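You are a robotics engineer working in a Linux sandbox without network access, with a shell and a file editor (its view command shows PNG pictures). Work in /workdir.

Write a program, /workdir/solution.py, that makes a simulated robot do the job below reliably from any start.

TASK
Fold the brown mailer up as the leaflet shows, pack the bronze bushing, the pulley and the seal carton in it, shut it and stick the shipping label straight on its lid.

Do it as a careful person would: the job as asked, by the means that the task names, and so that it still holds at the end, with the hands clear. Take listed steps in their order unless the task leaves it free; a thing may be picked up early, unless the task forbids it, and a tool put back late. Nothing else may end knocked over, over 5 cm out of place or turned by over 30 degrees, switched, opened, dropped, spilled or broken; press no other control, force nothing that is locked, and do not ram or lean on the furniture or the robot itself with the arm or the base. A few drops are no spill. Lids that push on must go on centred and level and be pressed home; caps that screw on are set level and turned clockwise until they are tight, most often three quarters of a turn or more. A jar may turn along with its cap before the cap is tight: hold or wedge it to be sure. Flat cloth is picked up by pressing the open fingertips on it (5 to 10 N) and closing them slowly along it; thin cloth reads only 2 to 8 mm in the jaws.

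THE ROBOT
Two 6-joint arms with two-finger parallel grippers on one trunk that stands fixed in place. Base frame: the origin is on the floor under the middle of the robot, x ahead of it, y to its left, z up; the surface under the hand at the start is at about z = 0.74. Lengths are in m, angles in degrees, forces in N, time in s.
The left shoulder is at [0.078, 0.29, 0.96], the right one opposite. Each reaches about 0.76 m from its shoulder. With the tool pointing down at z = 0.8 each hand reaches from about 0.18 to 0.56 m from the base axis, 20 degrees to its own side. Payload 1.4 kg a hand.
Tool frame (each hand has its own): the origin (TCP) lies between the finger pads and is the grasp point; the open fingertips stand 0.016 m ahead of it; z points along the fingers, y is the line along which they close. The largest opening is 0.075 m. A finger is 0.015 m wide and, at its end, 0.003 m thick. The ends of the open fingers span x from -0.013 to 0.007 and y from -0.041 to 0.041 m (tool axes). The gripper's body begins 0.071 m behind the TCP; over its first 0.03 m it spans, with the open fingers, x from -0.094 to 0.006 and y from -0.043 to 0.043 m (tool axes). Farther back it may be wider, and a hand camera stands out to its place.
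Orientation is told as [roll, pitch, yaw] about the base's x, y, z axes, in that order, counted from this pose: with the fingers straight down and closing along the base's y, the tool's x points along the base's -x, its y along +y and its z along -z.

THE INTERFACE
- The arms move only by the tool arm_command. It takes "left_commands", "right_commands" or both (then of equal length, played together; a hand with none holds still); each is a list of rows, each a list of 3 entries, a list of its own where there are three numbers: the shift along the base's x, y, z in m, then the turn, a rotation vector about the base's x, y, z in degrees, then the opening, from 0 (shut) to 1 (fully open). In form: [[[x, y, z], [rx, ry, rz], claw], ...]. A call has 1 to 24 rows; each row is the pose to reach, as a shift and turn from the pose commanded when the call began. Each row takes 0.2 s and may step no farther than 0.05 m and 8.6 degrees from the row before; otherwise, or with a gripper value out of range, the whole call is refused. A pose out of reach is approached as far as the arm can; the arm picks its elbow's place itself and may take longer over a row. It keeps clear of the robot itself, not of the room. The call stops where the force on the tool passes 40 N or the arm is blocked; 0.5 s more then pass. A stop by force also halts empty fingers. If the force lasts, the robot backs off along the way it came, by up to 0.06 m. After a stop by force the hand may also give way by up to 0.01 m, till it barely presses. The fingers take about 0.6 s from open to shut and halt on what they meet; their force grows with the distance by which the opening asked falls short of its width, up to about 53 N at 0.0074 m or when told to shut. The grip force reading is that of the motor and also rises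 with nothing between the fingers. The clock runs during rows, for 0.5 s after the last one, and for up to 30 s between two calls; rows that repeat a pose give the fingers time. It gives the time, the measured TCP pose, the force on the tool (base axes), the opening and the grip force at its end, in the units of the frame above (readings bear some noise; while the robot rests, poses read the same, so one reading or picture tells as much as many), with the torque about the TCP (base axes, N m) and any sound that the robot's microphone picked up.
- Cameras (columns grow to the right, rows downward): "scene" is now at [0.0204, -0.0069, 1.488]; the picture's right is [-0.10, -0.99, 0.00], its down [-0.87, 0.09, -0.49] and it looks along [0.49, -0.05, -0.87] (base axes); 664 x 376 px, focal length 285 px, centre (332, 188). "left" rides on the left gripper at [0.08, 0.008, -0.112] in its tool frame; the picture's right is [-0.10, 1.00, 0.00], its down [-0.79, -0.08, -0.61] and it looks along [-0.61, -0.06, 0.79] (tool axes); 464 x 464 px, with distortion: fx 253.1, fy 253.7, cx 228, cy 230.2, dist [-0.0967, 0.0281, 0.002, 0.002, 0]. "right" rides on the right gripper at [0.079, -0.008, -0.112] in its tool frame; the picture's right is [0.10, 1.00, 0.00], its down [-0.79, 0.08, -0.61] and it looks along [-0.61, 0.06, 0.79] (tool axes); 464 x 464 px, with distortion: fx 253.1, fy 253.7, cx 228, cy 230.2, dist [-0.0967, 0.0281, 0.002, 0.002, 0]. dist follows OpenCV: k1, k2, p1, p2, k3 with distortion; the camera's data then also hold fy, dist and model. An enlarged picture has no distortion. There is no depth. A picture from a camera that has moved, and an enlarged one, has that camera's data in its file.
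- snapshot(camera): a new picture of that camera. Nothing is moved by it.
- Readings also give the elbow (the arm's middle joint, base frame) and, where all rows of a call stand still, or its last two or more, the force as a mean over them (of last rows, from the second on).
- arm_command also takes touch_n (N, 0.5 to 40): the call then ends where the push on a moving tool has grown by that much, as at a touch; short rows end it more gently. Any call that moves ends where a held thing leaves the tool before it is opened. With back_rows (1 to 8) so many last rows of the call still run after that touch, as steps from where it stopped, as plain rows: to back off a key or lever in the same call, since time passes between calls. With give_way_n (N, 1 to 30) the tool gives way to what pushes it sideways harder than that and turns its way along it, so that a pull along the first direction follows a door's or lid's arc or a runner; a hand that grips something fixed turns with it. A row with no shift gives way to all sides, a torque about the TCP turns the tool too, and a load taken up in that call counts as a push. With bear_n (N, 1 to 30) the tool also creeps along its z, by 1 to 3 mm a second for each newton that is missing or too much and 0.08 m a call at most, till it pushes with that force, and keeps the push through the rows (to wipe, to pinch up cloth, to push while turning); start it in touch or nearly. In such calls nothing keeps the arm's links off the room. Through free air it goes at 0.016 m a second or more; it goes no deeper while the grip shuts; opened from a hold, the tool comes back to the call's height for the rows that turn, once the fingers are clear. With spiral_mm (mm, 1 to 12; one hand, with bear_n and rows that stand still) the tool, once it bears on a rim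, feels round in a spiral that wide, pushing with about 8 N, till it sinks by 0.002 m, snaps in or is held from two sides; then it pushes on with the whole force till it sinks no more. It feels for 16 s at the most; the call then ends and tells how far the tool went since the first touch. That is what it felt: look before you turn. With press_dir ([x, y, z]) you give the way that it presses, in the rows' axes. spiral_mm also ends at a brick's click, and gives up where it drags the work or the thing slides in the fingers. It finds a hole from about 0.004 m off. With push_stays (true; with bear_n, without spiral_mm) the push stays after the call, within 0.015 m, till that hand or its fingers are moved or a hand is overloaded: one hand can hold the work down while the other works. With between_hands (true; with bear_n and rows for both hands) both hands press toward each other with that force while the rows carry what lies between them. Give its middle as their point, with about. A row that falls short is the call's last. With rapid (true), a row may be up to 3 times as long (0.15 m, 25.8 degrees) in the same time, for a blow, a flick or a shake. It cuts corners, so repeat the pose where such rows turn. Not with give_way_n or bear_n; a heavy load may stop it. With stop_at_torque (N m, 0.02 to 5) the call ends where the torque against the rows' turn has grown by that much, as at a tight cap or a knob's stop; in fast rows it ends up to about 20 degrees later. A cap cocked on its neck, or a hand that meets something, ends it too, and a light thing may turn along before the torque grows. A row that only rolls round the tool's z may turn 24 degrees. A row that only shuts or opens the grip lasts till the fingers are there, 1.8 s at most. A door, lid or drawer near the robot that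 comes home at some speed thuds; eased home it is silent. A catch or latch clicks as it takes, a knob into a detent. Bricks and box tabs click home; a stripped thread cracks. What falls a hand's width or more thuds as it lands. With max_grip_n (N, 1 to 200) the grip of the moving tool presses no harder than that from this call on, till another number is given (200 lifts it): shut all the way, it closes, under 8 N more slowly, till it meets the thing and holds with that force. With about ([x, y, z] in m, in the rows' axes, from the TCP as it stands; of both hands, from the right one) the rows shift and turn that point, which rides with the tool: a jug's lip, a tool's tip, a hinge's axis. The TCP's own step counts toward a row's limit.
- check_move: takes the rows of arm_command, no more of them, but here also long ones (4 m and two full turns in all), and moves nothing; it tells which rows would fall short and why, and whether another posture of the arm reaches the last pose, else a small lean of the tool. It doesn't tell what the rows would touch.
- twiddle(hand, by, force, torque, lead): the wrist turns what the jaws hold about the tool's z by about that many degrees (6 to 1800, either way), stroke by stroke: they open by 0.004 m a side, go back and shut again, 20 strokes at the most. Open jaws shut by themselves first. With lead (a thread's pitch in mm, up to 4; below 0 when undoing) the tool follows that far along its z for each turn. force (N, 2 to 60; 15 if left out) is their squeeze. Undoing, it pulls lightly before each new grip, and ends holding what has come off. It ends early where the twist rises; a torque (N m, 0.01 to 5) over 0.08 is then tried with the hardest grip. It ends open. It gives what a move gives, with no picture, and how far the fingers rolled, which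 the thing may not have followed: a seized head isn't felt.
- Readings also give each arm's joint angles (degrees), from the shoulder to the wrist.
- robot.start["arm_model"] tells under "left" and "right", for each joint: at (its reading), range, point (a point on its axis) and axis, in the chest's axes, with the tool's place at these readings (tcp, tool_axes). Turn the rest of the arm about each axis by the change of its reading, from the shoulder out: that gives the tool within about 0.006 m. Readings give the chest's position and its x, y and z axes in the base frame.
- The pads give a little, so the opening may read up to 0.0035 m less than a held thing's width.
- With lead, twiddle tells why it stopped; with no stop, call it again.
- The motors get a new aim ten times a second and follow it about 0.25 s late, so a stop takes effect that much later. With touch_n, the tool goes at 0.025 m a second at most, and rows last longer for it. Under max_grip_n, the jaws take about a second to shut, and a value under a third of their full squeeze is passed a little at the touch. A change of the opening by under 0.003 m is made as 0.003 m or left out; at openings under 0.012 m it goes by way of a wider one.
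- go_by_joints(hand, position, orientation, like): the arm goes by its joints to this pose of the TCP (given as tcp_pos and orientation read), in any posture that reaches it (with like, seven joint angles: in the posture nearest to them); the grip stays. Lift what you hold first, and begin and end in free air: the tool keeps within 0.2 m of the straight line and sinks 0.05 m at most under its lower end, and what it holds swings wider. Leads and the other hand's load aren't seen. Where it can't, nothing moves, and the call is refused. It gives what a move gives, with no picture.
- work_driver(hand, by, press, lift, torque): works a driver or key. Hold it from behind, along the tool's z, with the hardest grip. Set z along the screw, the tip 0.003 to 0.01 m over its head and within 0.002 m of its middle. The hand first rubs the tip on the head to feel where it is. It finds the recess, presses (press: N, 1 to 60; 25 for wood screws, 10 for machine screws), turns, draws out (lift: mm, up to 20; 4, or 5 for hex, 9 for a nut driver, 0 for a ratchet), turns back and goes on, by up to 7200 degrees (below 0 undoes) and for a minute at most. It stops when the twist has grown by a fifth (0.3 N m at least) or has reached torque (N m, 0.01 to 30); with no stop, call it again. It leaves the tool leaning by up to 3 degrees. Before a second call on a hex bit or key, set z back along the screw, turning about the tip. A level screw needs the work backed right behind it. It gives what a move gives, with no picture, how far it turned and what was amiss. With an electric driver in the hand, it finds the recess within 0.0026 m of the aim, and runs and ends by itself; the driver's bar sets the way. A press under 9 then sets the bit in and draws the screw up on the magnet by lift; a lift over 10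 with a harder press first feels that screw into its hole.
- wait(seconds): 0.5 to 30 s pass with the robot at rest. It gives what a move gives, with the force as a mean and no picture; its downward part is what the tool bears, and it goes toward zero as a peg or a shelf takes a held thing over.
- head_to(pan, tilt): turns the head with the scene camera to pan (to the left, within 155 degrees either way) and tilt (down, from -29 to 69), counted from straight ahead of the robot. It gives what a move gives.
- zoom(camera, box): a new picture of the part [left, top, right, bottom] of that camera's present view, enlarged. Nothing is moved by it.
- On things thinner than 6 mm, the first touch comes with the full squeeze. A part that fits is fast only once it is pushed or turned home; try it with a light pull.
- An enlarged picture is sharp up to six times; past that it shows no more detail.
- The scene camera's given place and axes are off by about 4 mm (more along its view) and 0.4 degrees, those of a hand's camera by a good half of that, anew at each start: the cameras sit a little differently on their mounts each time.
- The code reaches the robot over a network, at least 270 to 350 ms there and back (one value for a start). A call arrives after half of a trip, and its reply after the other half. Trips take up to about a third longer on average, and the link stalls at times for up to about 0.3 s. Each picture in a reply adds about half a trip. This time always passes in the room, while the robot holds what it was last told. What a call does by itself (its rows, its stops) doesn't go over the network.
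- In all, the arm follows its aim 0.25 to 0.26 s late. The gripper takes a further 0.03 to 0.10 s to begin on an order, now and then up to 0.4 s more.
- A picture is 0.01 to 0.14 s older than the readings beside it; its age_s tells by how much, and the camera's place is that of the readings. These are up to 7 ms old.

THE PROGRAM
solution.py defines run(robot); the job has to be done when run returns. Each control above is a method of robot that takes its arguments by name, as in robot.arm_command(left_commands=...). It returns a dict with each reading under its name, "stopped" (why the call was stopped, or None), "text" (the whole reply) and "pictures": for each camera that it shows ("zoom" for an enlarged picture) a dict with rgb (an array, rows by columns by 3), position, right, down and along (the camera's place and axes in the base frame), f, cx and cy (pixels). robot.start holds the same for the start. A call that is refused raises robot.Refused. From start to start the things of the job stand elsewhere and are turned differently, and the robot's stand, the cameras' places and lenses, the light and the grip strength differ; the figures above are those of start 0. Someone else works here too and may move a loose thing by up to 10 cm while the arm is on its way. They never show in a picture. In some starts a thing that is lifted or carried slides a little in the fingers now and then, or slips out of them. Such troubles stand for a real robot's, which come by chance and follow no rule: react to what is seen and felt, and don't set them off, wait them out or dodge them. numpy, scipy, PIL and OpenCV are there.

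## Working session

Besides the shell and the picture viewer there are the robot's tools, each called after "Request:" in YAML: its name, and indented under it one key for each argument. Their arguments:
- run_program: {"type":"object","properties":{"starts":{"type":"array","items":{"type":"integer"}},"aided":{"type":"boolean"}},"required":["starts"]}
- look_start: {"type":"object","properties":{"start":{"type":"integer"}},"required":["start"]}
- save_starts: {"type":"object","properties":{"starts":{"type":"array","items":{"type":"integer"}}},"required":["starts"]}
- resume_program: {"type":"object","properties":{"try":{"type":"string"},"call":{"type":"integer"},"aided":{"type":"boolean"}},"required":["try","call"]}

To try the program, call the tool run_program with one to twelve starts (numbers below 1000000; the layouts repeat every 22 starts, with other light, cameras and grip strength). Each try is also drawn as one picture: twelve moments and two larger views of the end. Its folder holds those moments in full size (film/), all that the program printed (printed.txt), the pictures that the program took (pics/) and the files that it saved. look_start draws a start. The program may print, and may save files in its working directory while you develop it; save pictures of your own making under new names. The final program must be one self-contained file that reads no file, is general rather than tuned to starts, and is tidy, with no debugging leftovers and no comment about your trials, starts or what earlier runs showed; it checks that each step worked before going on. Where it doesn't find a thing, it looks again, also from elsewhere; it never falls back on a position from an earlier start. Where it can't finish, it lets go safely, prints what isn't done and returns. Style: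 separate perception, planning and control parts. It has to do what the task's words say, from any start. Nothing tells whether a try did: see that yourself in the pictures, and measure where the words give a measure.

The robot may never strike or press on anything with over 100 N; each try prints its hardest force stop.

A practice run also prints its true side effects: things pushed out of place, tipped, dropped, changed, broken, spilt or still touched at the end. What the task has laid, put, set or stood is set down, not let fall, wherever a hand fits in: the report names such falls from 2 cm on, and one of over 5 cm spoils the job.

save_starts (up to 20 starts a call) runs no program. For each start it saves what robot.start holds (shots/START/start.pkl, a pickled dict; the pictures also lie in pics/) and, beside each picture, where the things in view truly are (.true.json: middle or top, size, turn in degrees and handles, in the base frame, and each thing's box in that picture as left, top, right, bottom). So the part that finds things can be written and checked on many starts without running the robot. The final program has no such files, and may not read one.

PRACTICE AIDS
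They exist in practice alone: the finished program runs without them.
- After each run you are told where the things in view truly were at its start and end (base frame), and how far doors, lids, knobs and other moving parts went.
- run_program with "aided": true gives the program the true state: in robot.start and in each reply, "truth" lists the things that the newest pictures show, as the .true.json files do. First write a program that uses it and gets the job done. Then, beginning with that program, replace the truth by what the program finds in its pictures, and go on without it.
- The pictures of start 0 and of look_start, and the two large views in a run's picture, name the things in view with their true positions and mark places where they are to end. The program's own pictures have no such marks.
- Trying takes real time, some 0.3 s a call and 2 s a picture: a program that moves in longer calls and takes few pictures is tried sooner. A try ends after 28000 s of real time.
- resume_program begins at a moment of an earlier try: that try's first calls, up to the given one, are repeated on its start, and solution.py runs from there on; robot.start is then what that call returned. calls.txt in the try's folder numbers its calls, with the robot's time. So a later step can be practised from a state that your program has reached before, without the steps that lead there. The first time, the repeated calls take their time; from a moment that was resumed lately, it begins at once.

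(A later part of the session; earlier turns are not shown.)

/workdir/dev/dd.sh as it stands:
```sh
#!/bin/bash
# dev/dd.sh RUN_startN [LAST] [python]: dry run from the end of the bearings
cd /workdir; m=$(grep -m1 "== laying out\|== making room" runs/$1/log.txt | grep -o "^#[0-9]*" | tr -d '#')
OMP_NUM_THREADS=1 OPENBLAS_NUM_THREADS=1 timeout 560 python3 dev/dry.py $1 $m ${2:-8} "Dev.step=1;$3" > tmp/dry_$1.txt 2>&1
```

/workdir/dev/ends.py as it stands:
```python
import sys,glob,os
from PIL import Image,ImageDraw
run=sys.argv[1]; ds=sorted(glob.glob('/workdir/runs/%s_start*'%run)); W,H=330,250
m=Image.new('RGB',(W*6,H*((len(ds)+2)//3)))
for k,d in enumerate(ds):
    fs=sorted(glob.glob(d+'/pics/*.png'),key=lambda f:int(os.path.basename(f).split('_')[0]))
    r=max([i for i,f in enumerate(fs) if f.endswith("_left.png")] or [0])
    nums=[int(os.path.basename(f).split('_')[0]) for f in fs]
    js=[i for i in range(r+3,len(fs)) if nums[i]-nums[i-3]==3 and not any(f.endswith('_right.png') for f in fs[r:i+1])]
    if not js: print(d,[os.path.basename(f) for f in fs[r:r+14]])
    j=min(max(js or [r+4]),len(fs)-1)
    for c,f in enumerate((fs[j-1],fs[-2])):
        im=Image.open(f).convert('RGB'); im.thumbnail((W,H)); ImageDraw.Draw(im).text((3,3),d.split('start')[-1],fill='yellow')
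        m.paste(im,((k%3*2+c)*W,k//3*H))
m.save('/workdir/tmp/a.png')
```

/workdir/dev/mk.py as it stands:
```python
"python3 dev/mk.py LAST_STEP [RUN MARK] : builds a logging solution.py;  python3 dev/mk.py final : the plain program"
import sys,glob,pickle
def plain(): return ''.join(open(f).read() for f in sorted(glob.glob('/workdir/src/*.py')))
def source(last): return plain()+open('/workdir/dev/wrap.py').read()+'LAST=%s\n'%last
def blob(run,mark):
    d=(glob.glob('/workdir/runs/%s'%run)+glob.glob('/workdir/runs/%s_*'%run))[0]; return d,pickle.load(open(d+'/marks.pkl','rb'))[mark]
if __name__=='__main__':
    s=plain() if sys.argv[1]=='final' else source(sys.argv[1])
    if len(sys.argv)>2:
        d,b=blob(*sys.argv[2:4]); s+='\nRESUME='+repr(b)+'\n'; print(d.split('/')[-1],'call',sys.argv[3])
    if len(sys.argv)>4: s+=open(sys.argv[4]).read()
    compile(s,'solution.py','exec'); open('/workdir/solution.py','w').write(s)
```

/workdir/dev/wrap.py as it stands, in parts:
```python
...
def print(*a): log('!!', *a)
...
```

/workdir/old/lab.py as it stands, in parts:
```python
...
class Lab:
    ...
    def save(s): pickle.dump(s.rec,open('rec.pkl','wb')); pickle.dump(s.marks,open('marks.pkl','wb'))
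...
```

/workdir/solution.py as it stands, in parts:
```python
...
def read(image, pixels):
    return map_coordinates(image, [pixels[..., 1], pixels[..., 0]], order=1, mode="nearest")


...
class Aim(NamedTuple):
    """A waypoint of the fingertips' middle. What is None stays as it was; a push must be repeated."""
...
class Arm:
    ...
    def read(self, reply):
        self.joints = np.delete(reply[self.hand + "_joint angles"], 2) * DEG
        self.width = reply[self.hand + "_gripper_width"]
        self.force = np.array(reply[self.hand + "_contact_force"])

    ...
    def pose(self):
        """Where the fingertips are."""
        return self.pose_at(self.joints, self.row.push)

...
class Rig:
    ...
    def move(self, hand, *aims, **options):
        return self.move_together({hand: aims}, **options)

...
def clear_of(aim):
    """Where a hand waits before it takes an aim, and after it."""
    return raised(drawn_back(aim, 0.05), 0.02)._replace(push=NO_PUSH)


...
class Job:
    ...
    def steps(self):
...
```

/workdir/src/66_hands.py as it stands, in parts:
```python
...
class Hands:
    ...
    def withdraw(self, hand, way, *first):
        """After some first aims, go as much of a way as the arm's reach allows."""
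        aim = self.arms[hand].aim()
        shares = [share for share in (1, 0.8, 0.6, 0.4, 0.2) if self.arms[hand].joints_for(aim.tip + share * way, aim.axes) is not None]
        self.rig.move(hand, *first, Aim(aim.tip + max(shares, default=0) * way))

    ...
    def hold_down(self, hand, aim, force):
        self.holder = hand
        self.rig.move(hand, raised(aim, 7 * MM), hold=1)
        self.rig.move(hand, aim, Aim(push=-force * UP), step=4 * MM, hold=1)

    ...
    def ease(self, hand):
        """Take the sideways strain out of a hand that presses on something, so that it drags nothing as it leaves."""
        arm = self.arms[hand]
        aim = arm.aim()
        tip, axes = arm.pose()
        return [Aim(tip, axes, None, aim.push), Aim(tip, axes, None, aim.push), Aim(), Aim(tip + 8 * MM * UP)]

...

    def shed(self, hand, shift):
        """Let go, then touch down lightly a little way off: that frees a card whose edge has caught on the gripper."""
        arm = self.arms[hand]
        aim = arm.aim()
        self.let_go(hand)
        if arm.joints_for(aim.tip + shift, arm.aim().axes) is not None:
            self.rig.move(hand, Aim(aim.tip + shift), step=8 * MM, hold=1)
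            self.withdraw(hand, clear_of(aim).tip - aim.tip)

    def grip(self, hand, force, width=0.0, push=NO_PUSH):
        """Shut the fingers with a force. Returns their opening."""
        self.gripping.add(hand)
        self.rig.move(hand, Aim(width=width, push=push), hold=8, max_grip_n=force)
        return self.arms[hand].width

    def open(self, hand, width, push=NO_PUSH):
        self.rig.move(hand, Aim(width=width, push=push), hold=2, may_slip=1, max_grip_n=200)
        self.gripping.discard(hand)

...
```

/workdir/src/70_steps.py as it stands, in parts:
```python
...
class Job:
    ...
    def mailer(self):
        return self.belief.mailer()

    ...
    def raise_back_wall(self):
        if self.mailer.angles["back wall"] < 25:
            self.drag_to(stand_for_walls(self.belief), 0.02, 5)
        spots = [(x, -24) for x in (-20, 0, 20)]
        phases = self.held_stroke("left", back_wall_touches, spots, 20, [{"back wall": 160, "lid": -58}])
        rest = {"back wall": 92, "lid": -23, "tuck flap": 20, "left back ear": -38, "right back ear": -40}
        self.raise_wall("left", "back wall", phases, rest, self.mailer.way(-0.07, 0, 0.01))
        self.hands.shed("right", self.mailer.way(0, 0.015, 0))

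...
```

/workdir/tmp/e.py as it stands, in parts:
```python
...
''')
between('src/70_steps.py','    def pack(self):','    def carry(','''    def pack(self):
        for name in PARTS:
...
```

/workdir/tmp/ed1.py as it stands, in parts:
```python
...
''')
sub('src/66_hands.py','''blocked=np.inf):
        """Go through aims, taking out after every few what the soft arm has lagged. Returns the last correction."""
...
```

View /workdir/runs/139_start717/film.png

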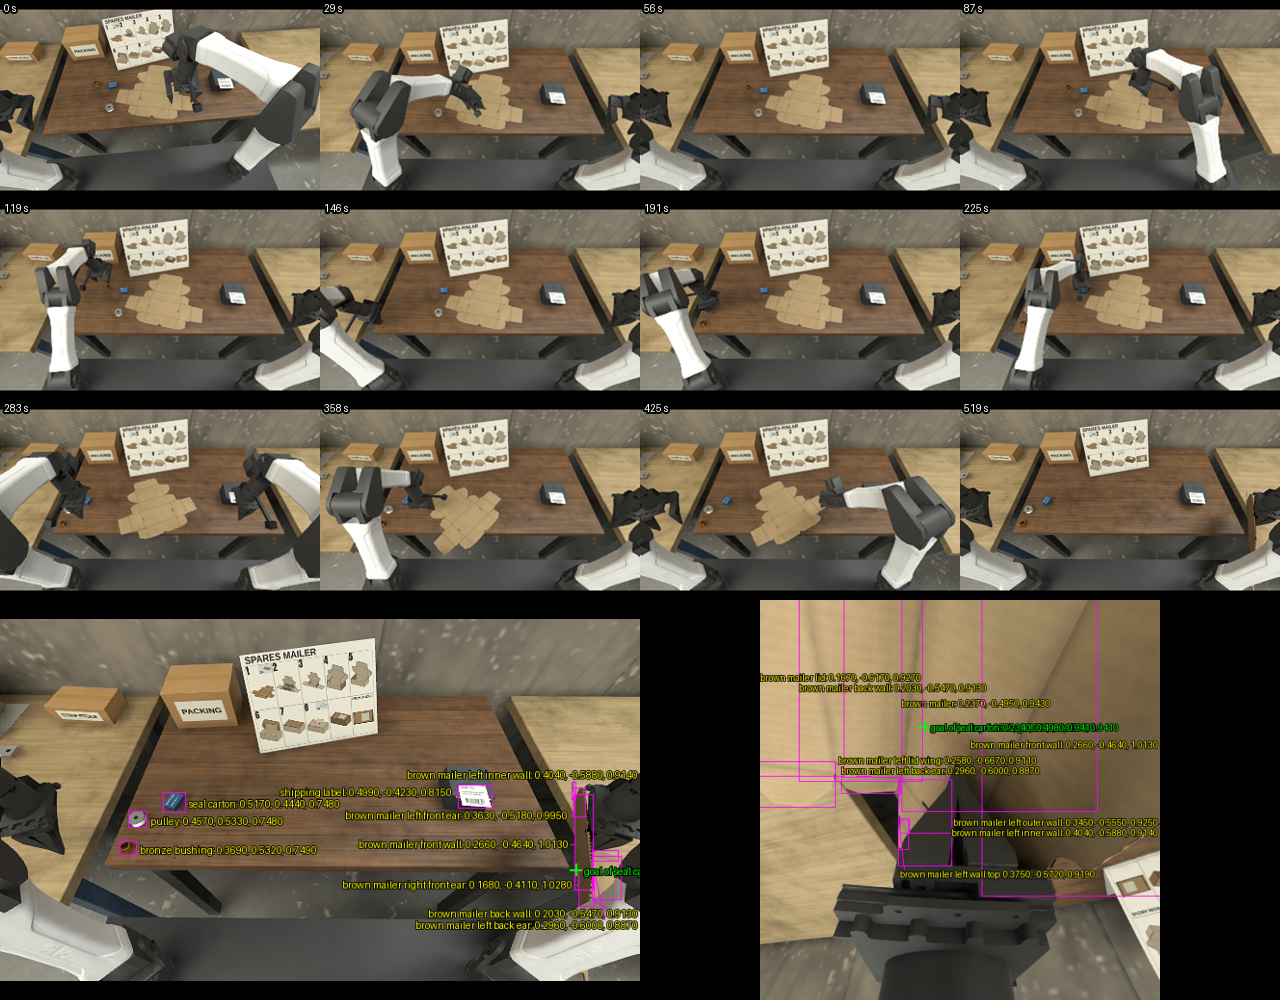

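```bash
cd /workdir && python3 -c "
from PIL import Image
a=Image.open('runs/139_start717/film.png').convert('RGB').crop((860,730,1120,960)).resize((1040,920),Image.LANCZOS).point(lambda v:int(255*(v/255)**0.55))
a.save('tmp/a.png')"; grep -n "^BODY_BALLS" -A14 src/20_arm.py; grep -n "^FINGER_BALLS" -A6 src/20_arm.py; cat dev/rt.sh; cat tmp/rt.py; grep -n "^def back_wall_touches" -A32 src/6*.py | cut -d- -f3- | cut -c1-170; grep -n -i "notch" src/*.py | head
```

```text
29:BODY_BALLS = MM * np.array(
30-    [(x, y, -94, 14) for x in range(-83, 0, 19) for y in (-33, -11, 11, 33)]
31-    + [(-44, 0, z, 31) for z in (-116, -141, -166, -191)]
32-    + [(x, 0, -136, 10) for x in (0, 20, 40, 58)]
33-    + [(80, 0, -134, 20)]
34-)
35-
36-
37-FINGER_RODS = MM * np.array([[(6, 1, 0), (6, 20, -68)], [(0, 1, 0), (-70, 20, -68)], [(0, 0, -68), (-44, 0, -190)]])
38-
39-
40-def hand_rods(width):
41-    """Lines inside the fingers and the hand: their starts and their ends."""
42-    finger = FINGER_RODS[:2] + [0, width / 2, 0]
43-    return np.swapaxes(np.vstack([finger, finger * [1, -1, 1], FINGER_RODS[2:]]), 0, 1)
28:FINGER_BALLS = MM * fill_finger()
29-BODY_BALLS = MM * np.array(
30-    [(x, y, -94, 14) for x in range(-83, 0, 19) for y in (-33, -11, 11, 33)]
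31-    + [(-44, 0, z, 31) for z in (-116, -141, -166, -191)]
32-    + [(x, 0, -136, 10) for x in (0, 20, 40, 58)]
33-    + [(80, 0, -134, 20)]
34-)
#!/bin/bash
cd /workdir; m=$(grep -m1 "> the back wall" runs/$1/log.txt | grep -o "#[0-9]*" | tr -d '#'); echo "== $1 $(OMP_NUM_THREADS=1 OPENBLAS_NUM_THREADS=1 python3 dev/dry.py $1 $m 8 "exec(open('/workdir/tmp/rt.py').read())" 2>&1 | grep -v '^#')"
_p=Rig.play
def play2(s,rows,hold=0,may_slip=0,**o):
    st=[f.name for f in traceback.extract_stack()]
    if 'right' in rows and ('retire' in st or 'let_go' in st):
        M=job.mailer.folded({'back wall':85,'lid':-15,'tuck flap':26}); a=s.arms['right']; out=[]
        rs=rows['right'] if 'retire' in st else rows['right'][-1:]
        for k,r in enumerate(rs):
            b=a.balls(r.wanted,0.0); d=M.distance(b[:,:3])-b[:,3]; i=d.argmin(); tip,ax=a.pose_at(r.wanted)
            out.append('%d: tip%s z%s x%s gap %.0f ball %d at %s'%(k,np.round((tip-M.origin)@M.axes*1e3).astype(int).tolist(),np.round(ax[:,2]@M.axes,1).tolist(),np.round(ax[:,0]@M.axes,1).tolist(),d[i]*1e3,i,np.round((b[i,:3]-M.origin)@M.axes*1e3).astype(int).tolist()))
        if os.environ.get('V'): log('\n'.join(out[::2]))
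        else: log(len(out),min(out,key=lambda s:float(s.split('gap ')[1].split()[0])))
    return _p(s,rows,hold,may_slip,**o)
Rig.play=play2; Dev.tell=99
job.attempt('bw',job.raise_back_wall); sys.exit()
src/64_folds.py:86:def back_wall_touches(mailer):
    """Entry, lift, swing and over-bending: the finger goes under the tuck flap and the lid to the wall.

    A leading corner would catch in the tuck flap's crease, so the finger crosses that on its flat back, like a ski.
    """
    start, lid, tuck = (mailer.angles[crease] for crease in ("back wall", "lid", "tuck flap"))
    brushed = {"left lid wing": 25, "left back ear": 25}

    def arc(angle):
        shape = {"back wall": max(angle, start), "lid": min(lid, 90 - angle), **(brushed if angle < 120 and start < 25 else {})}
        return touch_on(mailer, "back wall", (-72, 106), {"back wall": angle}, 0.025 * angle + 0.2, [shape])

    entry, lift = coming_to(arc(min(start - 14, 50))), []
    if start < 25:
        entry = coming_to(Touch(mailer.at(-90, 262, 6), [mailer]), 0.05)[::4]
        lift = [Touch(mailer.at(-64, 260, 6), [mailer])] + [
            touch_on(mailer, "tuck flap", (-60, 252), {"back wall": a, "lid": 0.45 * a, "tuck flap": tuck + a, **brushed}, 0.3)
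            for a in (10, 20, 30)
        ] + [touch_on(mailer, "lid", (-70, 165), {"back wall": 42, "lid": 12, **brushed}, 0.7)]
        backs = ATTITUDES[:, :, 0]
        gliding = ATTITUDES[(backs @ mailer.way(0, -sin(81), cos(81)) > 0.75) & (backs @ mailer.way(0, cos(81), sin(81)) < 0.05)]
        lift[-2:] = [touch._replace(attitudes=gliding) for touch in lift[-2:]]
    return [entry, lift, [arc(a) for a in (55, 70, 90, 110, 130)], [arc(a) for a in (140, 150, 158)]]


def front_wall_touches(mailer):
    """Entry, lift, swing and over-bending of the front wall."""
    start, x = mailer.angles["front wall"], -55  # near the hand that holds the blank, so that it does not turn

    def arc(angle):
        ears = {side + " front ear": np.interp(angle, [134, 160], [0, -75]) for side in HANDS}
        shape = {"front wall": max(np.interp(angle, [30, 75, 180], [50, 75, 180]), start), **ears}
        return touch_on(mailer, "front wall", (x, -103), {"front wall": angle}, 0.026 * angle + 0.2, [shape])
src/10_base.py:111:    notch = [(11, 114.6), (9.5, 109.1), (5.5, 105.1)]
src/10_base.py:121:        "front wall": Panel("bottom", (0, 51.7), along_x, symmetric(wall + notch), (1, -1)),
```

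View /workdir/tmp/a.png

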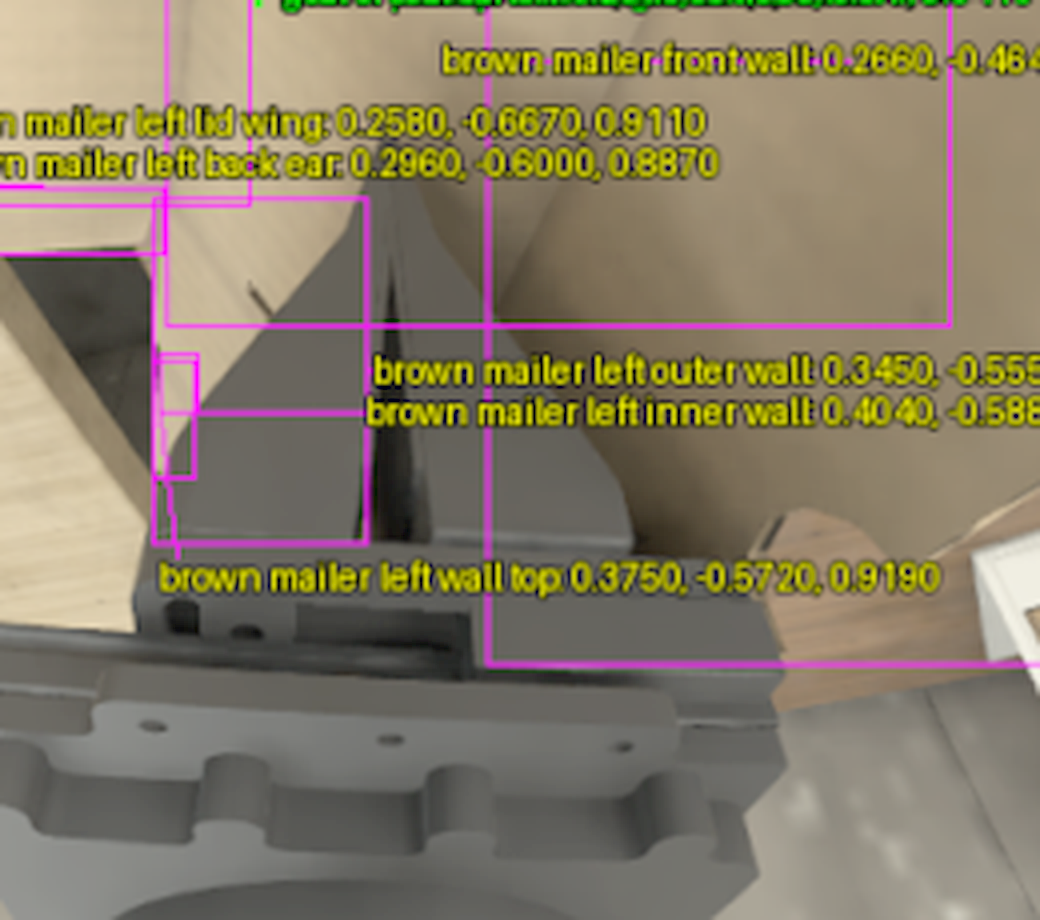

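```bash
cd /workdir && cat > tmp/pr.py <<'EOF'
import numpy as np
from scipy.spatial.transform import Rotation as R
UP = np.array([0, 0, 1.0])
def show(robot, tag):
    r = robot.zoom(camera="right", box=[186, 160, 266, 240])
    for t in r.get("truth") or []:
        if t["name"] in ("brown mailer",):
            print(tag, {k: v for k, v in t.items() if k in ("centre", "tilt", "yaw", "now")})
def go(robot, shift, n=6, claw=0.0, hold=1):
    rows = [[list(np.array(shift) * k / n), [0, 0, 0], claw] for k in range(1, n + 1)]
    r = robot.arm_command(right_commands=rows + hold * rows[-1:])
    print("  ", r["right_tcp_pos"], r["right_orientation"], r["right_contact_force"], r["right_gripper_width"], r["stopped"])
def run(robot):
    ax = R.from_euler("xyz", robot.start["right_orientation"], degrees=True).as_matrix() @ np.diag([-1, 1, -1])
    print(robot.start["right_tcp_pos"], robot.start["right_orientation"], robot.start["right_gripper_width"])
    test(robot, -0.05 * ax[:, 2] + 0.02 * UP)
EOF
(cat tmp/pr.py; cat <<'EOF'
def test(robot, away):
    show(robot, "start")
    go(robot, -0.6 * away)
    show(robot, "low")
    go(robot, 0 * away, 1, 0.3, 3)
    show(robot, "opened")
    go(robot, 0.6 * away, 4, 0.3)
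    show(robot, "lifted")
EOF
) > solution.py
```

```text
(no output)
```

Request:
resume_program:
  try: "139_start717"
  call: 211
  aided: true

```text
start 717: the program ran to its end; ended at 498 s after 7 calls; force stops 0; side effects: none; picture: runs/140_start717/film.png
truly, at the start (base frame, m): brown mailer middle [0.472, -0.017, 0.741], turned -102.0 degrees; bronze bushing middle [0.622, 0.334, 0.749], turned 112.0 degrees; brown mailer inside top [0.476, -0.018, 0.743], turned -102.0 degrees; pulley middle [0.439, 0.241, 0.748], turned 146.0 degrees; seal carton middle [0.596, 0.231, 0.748], turned -82.0 degrees; shipping label middle [0.499, -0.423, 0.815], turned -94.0 degrees; brown mailer right front ear middle [0.368, -0.109, 0.741], turned to -0.0 degrees (shut 90.0, open 0.0); brown mailer right outer wall middle [0.445, -0.139, 0.741], turned to -0.0 degrees (shut 90.0, open 0.0); brown mailer right wall top middle [0.438, -0.173, 0.741], turned to -0.0 degrees (shut 90.0, open 0.0); brown mailer front wall middle [0.391, 0.001, 0.741], turned to 0.0 degrees (shut 90.0, open 0.0); brown mailer right inner wall middle [0.43, -0.206, 0.741], turned to -0.0 degrees (shut 90.0, open 0.0); brown mailer right back ear middle [0.527, -0.145, 0.741], turned to 0.0 degrees (shut 90.0, open 0.0); brown mailer left front ear middle [0.417, 0.11, 0.741], turned to -0.0 degrees (shut 90.0, open 0.0); brown mailer back wall middle [0.553, -0.035, 0.741], turned to -0.0 degrees (shut 90.0, open 0.0); brown mailer left outer wall middle [0.499, 0.105, 0.741], turned to -0.0 degrees (shut 90.0, open 0.0); brown mailer right lid wing middle [0.61, -0.155, 0.741], turned to 0.0 degrees (shut 90.0, open 0.0)
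truly, at the end (base frame, m): brown mailer middle [0.392, 0.027, 0.741], turned -58.0 degrees; bronze bushing middle [0.369, 0.532, 0.749], turned 107.0 degrees; brown mailer inside top [0.395, 0.029, 0.743], turned -58.0 degrees; pulley middle [0.457, 0.533, 0.748], turned 179.0 degrees; seal carton middle [0.517, 0.444, 0.748], turned -18.0 degrees; shipping label middle [0.499, -0.423, 0.815], turned -94.0 degrees; brown mailer front wall middle [0.323, -0.015, 0.754], turned to 23.4 degrees (shut 90.0, open 0.0); brown mailer left back ear middle [0.391, 0.154, 0.771], turned to -35.0 degrees (shut 90.0, open 0.0); brown mailer back wall middle [0.437, 0.055, 0.773], turned to 86.8 degrees (shut 90.0, open 0.0); brown mailer left lid wing middle [0.396, 0.153, 0.852], turned to 1.2 degrees (shut 90.0, open 0.0); brown mailer lid middle [0.452, 0.064, 0.852], turned to -15.0 degrees (shut 90.0, open 0.0); brown mailer left front ear middle [0.265, 0.081, 0.753], turned to -0.0 degrees (shut 90.0, open 0.0); brown mailer left outer wall middle [0.326, 0.133, 0.742], turned to 0.0 degrees (shut 90.0, open 0.0); brown mailer left wall top middle [0.308, 0.163, 0.742], turned to 0.6 degrees (shut 90.0, open 0.0); brown mailer left inner wall middle [0.29, 0.192, 0.742], turned to 0.4 degrees (shut 90.0, open 0.0); brown mailer right front ear middle [0.383, -0.11, 0.754], turned to 1.0 degrees (shut 90.0, open 0.0)
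truly, parts that move: brown mailer right front ear turns from 90 (shut) to 0 (open) degrees: -0 at the start, -0 to 1 on the way, 1 at the end; brown mailer right outer wall turns from 90 (shut) to 0 (open) degrees: -0 at the start, -0 to 0.6 on the way, 0.6 at the end; brown mailer right wall top turns from 90 (shut) to 0 (open) degrees: -0 at the start, -0 to 0.6 on the way, 0.6 at the end; brown mailer front wall turns from 90 (shut) to 0 (open) degrees: 0 at the start, 0 to 53.3 on the way, 23.4 at the end; brown mailer right inner wall turns from 90 (shut) to 0 (open) degrees: -0 at the start, -0 to 0.4 on the way, 0.4 at the end; brown mailer right back ear turns from 90 (shut) to 0 (open) degrees: 0 at the start, 0 to 1.4 on the way, 1.4 at the end; brown mailer left front ear turns from 90 (shut) to 0 (open) degrees: -0 at the start, -0 to -0 on the way, -0 at the end; brown mailer back wall turns from 90 (shut) to 0 (open) degrees: -0 at the start, -0 to 157.7 on the way, 86.8 at the end
[0.364, 0.0238, 0.7899] [-40.7, -0.3, 134.8] 0.0
start {'centre': [0.391, 0.027, 0.787], 'yaw': -57.0, 'tilt': 4}
   [0.3697, 0.0297, 0.76] [-39.3, -0.1, 134.4] [-1.9, -2.3, 0.4] 0.0 None
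low {'centre': [0.397, 0.037, 0.759], 'yaw': -57.0, 'tilt': 5}
   [0.3719, 0.0326, 0.7629] [-40.1, -0.2, 134.4] [-1.0, -0.7, 2.0] 0.022 None
opened {'centre': [0.392, 0.027, 0.741], 'yaw': -58.0, 'tilt': 0}
   [0.3647, 0.0243, 0.7911] [-40.9, -0.3, 134.7] [1.8, 2.8, -2.3] 0.022 None
lifted {'centre': [0.392, 0.027, 0.741], 'yaw': -58.0, 'tilt': 0}
```

```bash
cd /workdir && cp solution.py tmp/pr1.py; cp old/final_139.py solution.py; cat > tmp/zs.py <<'EOF'
from PIL import Image
import glob,sys
fs=sorted(glob.glob('/workdir/runs/%s_start*/pics/*zoom.png'%sys.argv[1]))
m=Image.new('RGB',(420*len(fs),420))
for k,f in enumerate(fs): m.paste(Image.open(f).convert('RGB').resize((420,420)).point(lambda v:int(255*(v/255)**0.6)),(420*k,0))
m.save('/workdir/tmp/a.png')
EOF
python3 tmp/zs.py 140
```

```text
(no output)
```

View /workdir/tmp/a.png

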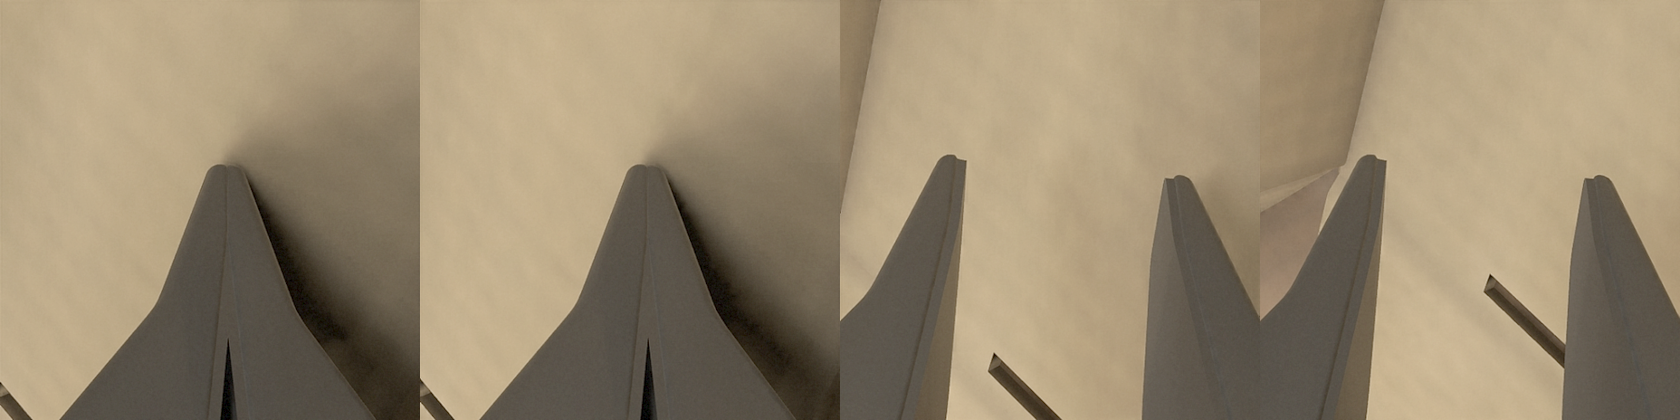

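```bash
cd /workdir && python3 - <<'EOF'
import sys,re
sys.path.insert(0,'dev'); from ed import sub
s=open('src/66_hands.py').read()
old=s[s.index('    def shed(self'):s.index('    def grip(self')]
sub('src/66_hands.py', old, '''    def shed(self, hand):
        """Let go, and part the fingers just over the table: card may cling to shut fingertips that have pressed on it."""
        aim = self.arms[hand].aim()
        way = clear_of(aim).tip - aim.tip
        self.withdraw(hand, 0.35 * way, *self.ease(hand))
        self.open(hand, 0.022)
        self.withdraw(hand, 0.65 * way)
        self.rig.move(hand, Aim(width=0.0), hold=1)

''')
sub('src/70_steps.py','self.hands.shed("right", self.mailer.way(0, 0.015, 0))','self.hands.shed("right")')
EOF
python3 dev/mk.py final; cp solution.py old/final_141.py; diff old/final_139.py old/final_141.py
(cat old/final_141.py; cat <<'EOF'

def run(robot):
    def show(tag):
        for t in robot.snapshot(camera="scene").get("truth") or []:
            if t["name"] == "brown mailer":
                print(tag, t["centre"], t["tilt"], t["yaw"], np.round(arm.pose()[0], 3), arm.width)
    job = Job(robot)
    arm = job.rig.arms["right"]
    show("start")
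    tip, axes = arm.pose()
    low = tip + 0.05 * axes[:, 2]
    low[2] = tip[2] - 0.046
    job.hands.hold_down("right", Aim(low, axes, 0.0), 12)
    show("pressed")
    plain = job.hands.open
    job.hands.open = lambda *a: (show("before opening"), plain(*a))
    job.hands.shed("right")
    show("shed")
EOF
) > tmp/pr2.py; grep -n "solution.py" dev/dry.py; cp tmp/pr2.py solution.py; (setsid nohup dev/dd.sh 120_start225 8 >/dev/null 2>&1 &); sleep 3; cmp tmp/pr2.py solution.py || cp tmp/pr2.py solution.py
```

```text
2707,2714c2707,2714
<     def shed(self, hand, shift):
<         """Let go, then touch down lightly a little way off: that frees a card whose edge has caught on the gripper."""
<         arm = self.arms[hand]
<         aim = arm.aim()
<         self.let_go(hand)
<         if arm.joints_for(aim.tip + shift, arm.aim().axes) is not None:
<             self.rig.move(hand, Aim(aim.tip + shift), step=8 * MM, hold=1)
<             self.withdraw(hand, clear_of(aim).tip - aim.tip)
---
>     def shed(self, hand):
>         """Let go, and part the fingers just over the table: card may cling to shut fingertips that have pressed on it."""
>         aim = self.arms[hand].aim()
>         way = clear_of(aim).tip - aim.tip
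>         self.withdraw(hand, 0.35 * way, *self.ease(hand))
>         self.open(hand, 0.022)
>         self.withdraw(hand, 0.65 * way)
>         self.rig.move(hand, Aim(width=0.0), hold=1)
2995c2995
<         self.hands.shed("right", self.mailer.way(0, 0.015, 0))
---
>         self.hands.shed("right")
4:exec(compile(mk.source(sys.argv[3] if len(sys.argv)>3 else 8),'solution.py','exec'))
```

Request:
resume_program:
  try: "139_start717"
  call: 211
  aided: true

```text
start 717: the program ran to its end; ended at 503 s after 10 calls; force stops 0; side effects: none; picture: runs/141_start717/film.png
truly, at the start (base frame, m): brown mailer middle [0.472, -0.017, 0.741], turned -102.0 degrees; bronze bushing middle [0.622, 0.334, 0.749], turned 112.0 degrees; brown mailer inside top [0.476, -0.018, 0.743], turned -102.0 degrees; pulley middle [0.439, 0.241, 0.748], turned 146.0 degrees; seal carton middle [0.596, 0.231, 0.748], turned -82.0 degrees; shipping label middle [0.499, -0.423, 0.815], turned -94.0 degrees; brown mailer right front ear middle [0.368, -0.109, 0.741], turned to -0.0 degrees (shut 90.0, open 0.0); brown mailer right outer wall middle [0.445, -0.139, 0.741], turned to -0.0 degrees (shut 90.0, open 0.0); brown mailer right wall top middle [0.438, -0.173, 0.741], turned to -0.0 degrees (shut 90.0, open 0.0); brown mailer front wall middle [0.391, 0.001, 0.741], turned to 0.0 degrees (shut 90.0, open 0.0); brown mailer right inner wall middle [0.43, -0.206, 0.741], turned to -0.0 degrees (shut 90.0, open 0.0); brown mailer right back ear middle [0.527, -0.145, 0.741], turned to 0.0 degrees (shut 90.0, open 0.0); brown mailer left front ear middle [0.417, 0.11, 0.741], turned to -0.0 degrees (shut 90.0, open 0.0); brown mailer back wall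 middle [0.553, -0.035, 0.741], turned to -0.0 degrees (shut 90.0, open 0.0); brown mailer left outer wall middle [0.499, 0.105, 0.741], turned to -0.0 degrees (shut 90.0, open 0.0); brown mailer right lid wing middle [0.61, -0.155, 0.741], turned to 0.0 degrees (shut 90.0, open 0.0)
truly, at the end (base frame, m): brown mailer middle [0.403, 0.043, 0.741], turned -57.0 degrees; bronze bushing middle [0.369, 0.532, 0.749], turned 107.0 degrees; brown mailer inside top [0.406, 0.045, 0.743], turned -57.0 degrees; seal carton middle [0.517, 0.444, 0.748], turned -18.0 degrees; shipping label middle [0.499, -0.423, 0.815], turned -94.0 degrees; brown mailer left back ear middle [0.398, 0.169, 0.771], turned to -35.0 degrees (shut 90.0, open 0.0); brown mailer front wall middle [0.335, 0.0, 0.754], turned to 23.6 degrees (shut 90.0, open 0.0); brown mailer left lid wing middle [0.399, 0.166, 0.853], turned to 1.2 degrees (shut 90.0, open 0.0); brown mailer back wall middle [0.446, 0.071, 0.773], turned to 89.7 degrees (shut 90.0, open 0.0); brown mailer left wall top middle [0.316, 0.177, 0.742], turned to 0.1 degrees (shut 90.0, open 0.0); brown mailer lid middle [0.457, 0.078, 0.853], turned to -14.4 degrees (shut 90.0, open 0.0); brown mailer left outer wall middle [0.335, 0.148, 0.742], turned to 0.0 degrees (shut 90.0, open 0.0); brown mailer left front ear middle [0.275, 0.095, 0.754], turned to -0.0 degrees (shut 90.0, open 0.0); brown mailer left inner wall middle [0.298, 0.206, 0.742], turned to -0.1 degrees (shut 90.0, open 0.0); brown mailer right front ear middle [0.397, -0.094, 0.754], turned to 0.0 degrees (shut 90.0, open 0.0); brown mailer tuck flap middle [0.463, 0.082, 0.928], turned to 24.7 degrees (shut 90.0, open 0.0)
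truly, parts that move: brown mailer right front ear turns from 90 (shut) to 0 (open) degrees: -0 at the start, -0 to -0 on the way, 0 at the end; brown mailer right outer wall turns from 90 (shut) to 0 (open) degrees: -0 at the start, -0 to 0.8 on the way, 0.4 at the end; brown mailer right wall top turns from 90 (shut) to 0 (open) degrees: -0 at the start, -0 to -0 on the way, -0 at the end; brown mailer front wall turns from 90 (shut) to 0 (open) degrees: 0 at the start, 0 to 23.6 on the way, 23.6 at the end; brown mailer right inner wall turns from 90 (shut) to 0 (open) degrees: -0 at the start, -0 to -0 on the way, -0 at the end; brown mailer right back ear turns from 90 (shut) to 0 (open) degrees: 0 at the start, 0 to 0 on the way, 0 at the end; brown mailer left front ear turns from 90 (shut) to 0 (open) degrees: -0 at the start, -0 to -0 on the way, -0 at the end; brown mailer back wall turns from 90 (shut) to 0 (open) degrees: -0 at the start, -0 to 92.5 on the way, 89.7 at the end
start [0.391, 0.027, 0.787] 4 -57.0 [0.371 0.027 0.778] 0.0
pressed [0.407, 0.047, 0.741] 0 -57.0 [0.387 0.044 0.732] 0.0
before opening [0.403, 0.043, 0.741] 0 -57.0 [0.385 0.042 0.758] 0.0
shed [0.403, 0.043, 0.741] 0 -57.0 [0.369 0.022 0.794] 0.0
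```

```bash
cd /workdir && cp old/final_139.py solution.py; python3 dev/ends.py 139 >/dev/null; for i in $(seq 60); do pgrep -f "dev/dr[y].py" >/dev/null || break; sleep 1; done; grep -n "Traceback\|Trouble\|Stopped\|Error" tmp/dry_120_start225.txt | head; tail -2 tmp/dry_120_start225.txt; stat -c %y tmp/dry_120_start225.txt; head -12 dev/dry.py | cut -c1-200
```

```text
#586 > pressing the label on
ok 605 84 s
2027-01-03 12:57:55.066114242 +0000
"python3 dev/dry.py RUN MARK [LAST] [python] : runs the plans with an ideal robot and ideal card"
import sys,os; sys.path.insert(0,'/workdir/dev'); import mk,pickle,numpy as np
os.makedirs('/workdir/tmp/dry%d'%os.getpid(),exist_ok=True); os.chdir('/workdir/tmp/dry%d'%os.getpid())
exec(compile(mk.source(sys.argv[3] if len(sys.argv)>3 else 8),'solution.py','exec'))
def log(*a): builtins.print('  '*Dev.depth+' '.join(map(str,a)),flush=True)
Dev.tell=float(os.environ.get('TELL',8))
class R:
    start=pickle.load(open('/workdir/shots/5/start.pkl','rb')); Refused=KeyError
job=Dev.job=Job(R()); restore_state(job,mk.blob(*sys.argv[1:3])[1]); B=job.belief
def play(s,rows,hold=0,may_slip=0,**o):
    n=max(map(len,rows.values())); gap=1; mar=99; low=9; body=9
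    for k in range(n):
```

View /workdir/tmp/a.png

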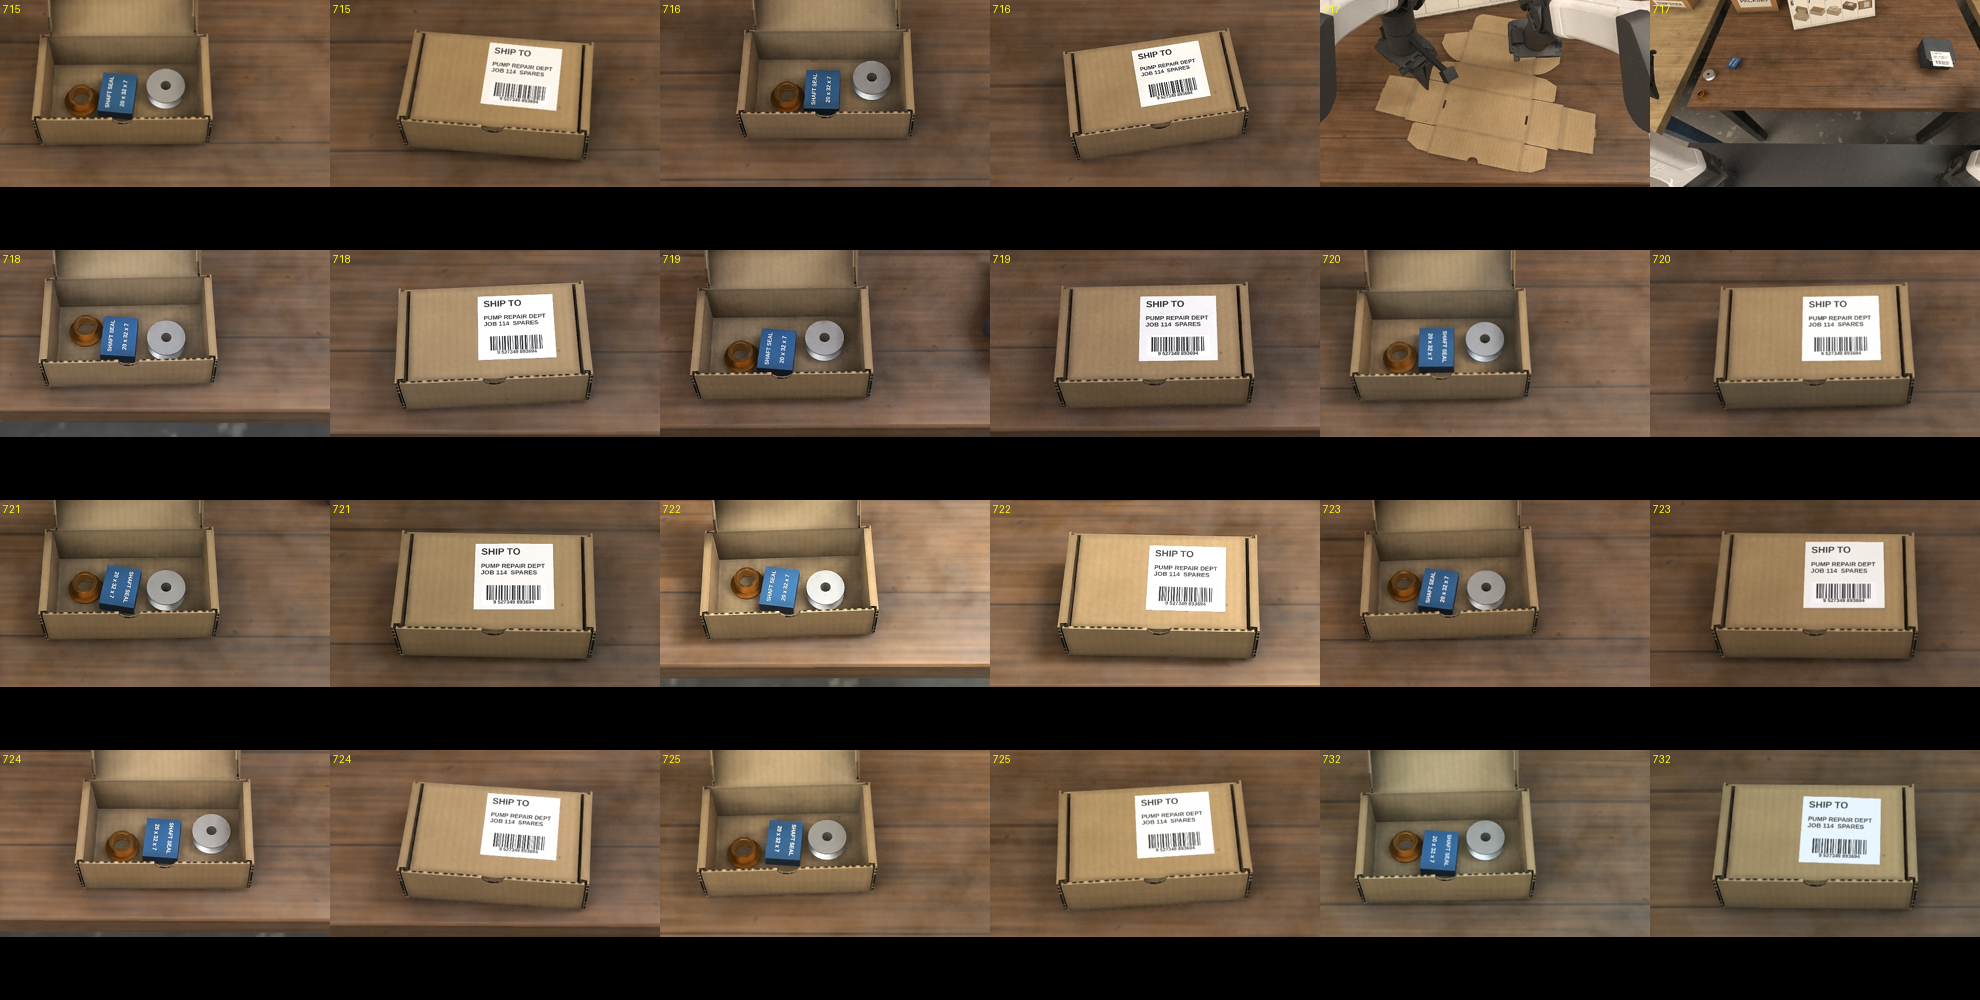

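```bash
cd /workdir && rm -f tmp/dry_120_start225.txt; timeout 200 dev/dd.sh 120_start225 8; grep -n "Traceback\|Trouble\|Stopped\|Error" tmp/dry_120_start225.txt | head; tail -2 tmp/dry_120_start225.txt; (cat old/final_141.py; cat <<'EOF'

def run(robot):
    def show(tag):
        for t in robot.snapshot(camera="scene").get("truth") or []:
            if t["name"] == "brown mailer":
                print(tag, t["centre"], t["tilt"], t["yaw"])
    job = Job(robot)
    shed, plain = job.hands.shed, job.hands.open
    def watched(hand):
        job.hands.open = lambda *a: (show("before opening"), plain(*a))
        shed(hand)
        job.hands.open = plain
        show("shed")
    job.hands.shed = watched
    for name, step in job.steps():
        if name == "folding the ears":
            return
        step()
        print("done:", name)
EOF
) > solution.py; grep -c '"folding the ears"' solution.py
```

```text
#587 > pressing the label on
ok 606 75 s
2
```

Request:
resume_program:
  try: "139_start717"
  call: 0
  aided: true

```text
refused: call: 1 to 223 in that try
```

```bash
cd /workdir && cp solution.py tmp/pr3.py; cp old/final_141.py solution.py
```

```text
(no output)
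```

```bash
cd /workdir && cp tmp/pr3.py solution.py; head -3 runs/139_start717/calls.txt; grep -n "robot.start" solution.py
```

```text
1 3.5 s arm_command
2 5.0 s head_to
3 5.3 s snapshot
1265:        self.arms = {hand: Arm(hand, belief, robot.start) for hand in HANDS}
```

Request:
resume_program:
  try: "139_start717"
  call: 1
  aided: true

```text
start 717: the program ran to its end; ended at 629 s after 278 calls; force stops 0; side effects: none; picture: runs/142_start717/film.png
truly, at the start (base frame, m): brown mailer middle [0.472, -0.017, 0.741], turned -102.0 degrees; bronze bushing middle [0.622, 0.334, 0.749], turned 112.0 degrees; brown mailer inside top [0.476, -0.018, 0.743], turned -102.0 degrees; pulley middle [0.439, 0.241, 0.748], turned 146.0 degrees; seal carton middle [0.596, 0.231, 0.748], turned -82.0 degrees; shipping label middle [0.499, -0.423, 0.815], turned -94.0 degrees; brown mailer right front ear middle [0.368, -0.109, 0.741], turned to -0.0 degrees (shut 90.0, open 0.0); brown mailer right outer wall middle [0.445, -0.139, 0.741], turned to -0.0 degrees (shut 90.0, open 0.0); brown mailer right wall top middle [0.438, -0.173, 0.741], turned to -0.0 degrees (shut 90.0, open 0.0); brown mailer front wall middle [0.391, 0.001, 0.741], turned to 0.0 degrees (shut 90.0, open 0.0); brown mailer right inner wall middle [0.43, -0.206, 0.741], turned to -0.0 degrees (shut 90.0, open 0.0); brown mailer right back ear middle [0.527, -0.145, 0.741], turned to 0.0 degrees (shut 90.0, open 0.0); brown mailer left front ear middle [0.417, 0.11, 0.741], turned to -0.0 degrees (shut 90.0, open 0.0); brown mailer back wall middle [0.553, -0.035, 0.741], turned to -0.0 degrees (shut 90.0, open 0.0); brown mailer left outer wall middle [0.499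, 0.105, 0.741], turned to -0.0 degrees (shut 90.0, open 0.0); brown mailer right lid wing middle [0.61, -0.155, 0.741], turned to 0.0 degrees (shut 90.0, open 0.0)
truly, at the end (base frame, m): brown mailer middle [0.4, 0.05, 0.742], turned -57.0 degrees; bronze bushing middle [0.367, 0.533, 0.749], turned 102.0 degrees; brown mailer inside top [0.403, 0.052, 0.743], turned -57.0 degrees; pulley middle [0.451, 0.532, 0.748], turned 179.0 degrees; seal carton middle [0.525, 0.398, 0.748], turned -17.0 degrees; shipping label middle [0.499, -0.423, 0.815], turned -94.0 degrees; label feeder middle [0.547, -0.427, 0.777], turned -94.0 degrees; brown mailer left inner wall middle [0.295, 0.213, 0.742], turned to -0.0 degrees (shut 90.0, open 0.0); brown mailer left lid wing middle [0.4, 0.174, 0.851], turned to 1.2 degrees (shut 90.0, open 0.0); brown mailer left wall top middle [0.314, 0.184, 0.742], turned to 0.2 degrees (shut 90.0, open 0.0); brown mailer left back ear middle [0.395, 0.175, 0.772], turned to -34.6 degrees (shut 90.0, open 0.0); brown mailer left outer wall middle [0.332, 0.155, 0.742], turned to -0.0 degrees (shut 90.0, open 0.0); brown mailer left front ear middle [0.289, 0.105, 0.773], turned to -44.2 degrees (shut 90.0, open 0.0)
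truly, parts that move: brown mailer right front ear turns from 90 (shut) to 0 (open) degrees: -0 at the start, -78.4 to 0.1 on the way, -44.2 at the end; brown mailer right outer wall turns from 90 (shut) to 0 (open) degrees: -0 at the start, -0 to 0.1 on the way, 0 at the end; brown mailer right wall top turns from 90 (shut) to 0 (open) degrees: -0 at the start, -0 to 0.1 on the way, 0.1 at the end; brown mailer front wall turns from 90 (shut) to 0 (open) degrees: 0 at the start, 0 to 162.9 on the way, 97.2 at the end; brown mailer right inner wall turns from 90 (shut) to 0 (open) degrees: -0 at the start, -0 to -0 on the way, 0 at the end; brown mailer right back ear turns from 90 (shut) to 0 (open) degrees: 0 at the start, -36.7 to 0.1 on the way, -36.7 at the end; brown mailer left front ear turns from 90 (shut) to 0 (open) degrees: -0 at the start, -78.4 to -0 on the way, -44.2 at the end; brown mailer back wall turns from 90 (shut) to 0 (open) degrees: -0 at the start, -0.1 to 157.5 on the way, 91.3 at the end
done: finding the mailer, the parts and the label
Trouble with setting the bronze bushing aside: the bronze bushing is not square in the grip
done: making room for the work
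before opening [0.398, 0.049, 0.741] 0 -59.0
shed [0.398, 0.049, 0.741] 0 -59.0
done: folding the front and back walls
```

```bash
cd /workdir && cp old/final_141.py solution.py
```

```text
(no output)
```

```bash
cd /workdir && sed 's/0\.6 \* away/0.65 * away/' tmp/pr1.py > solution.py; tail -9 solution.py
```

```text
    test(robot, -0.05 * ax[:, 2] + 0.02 * UP)
def test(robot, away):
    show(robot, "start")
    go(robot, -0.65 * away)
    show(robot, "low")
    go(robot, 0 * away, 1, 0.3, 3)
    show(robot, "opened")
    go(robot, 0.65 * away, 4, 0.3)
    show(robot, "lifted")
```

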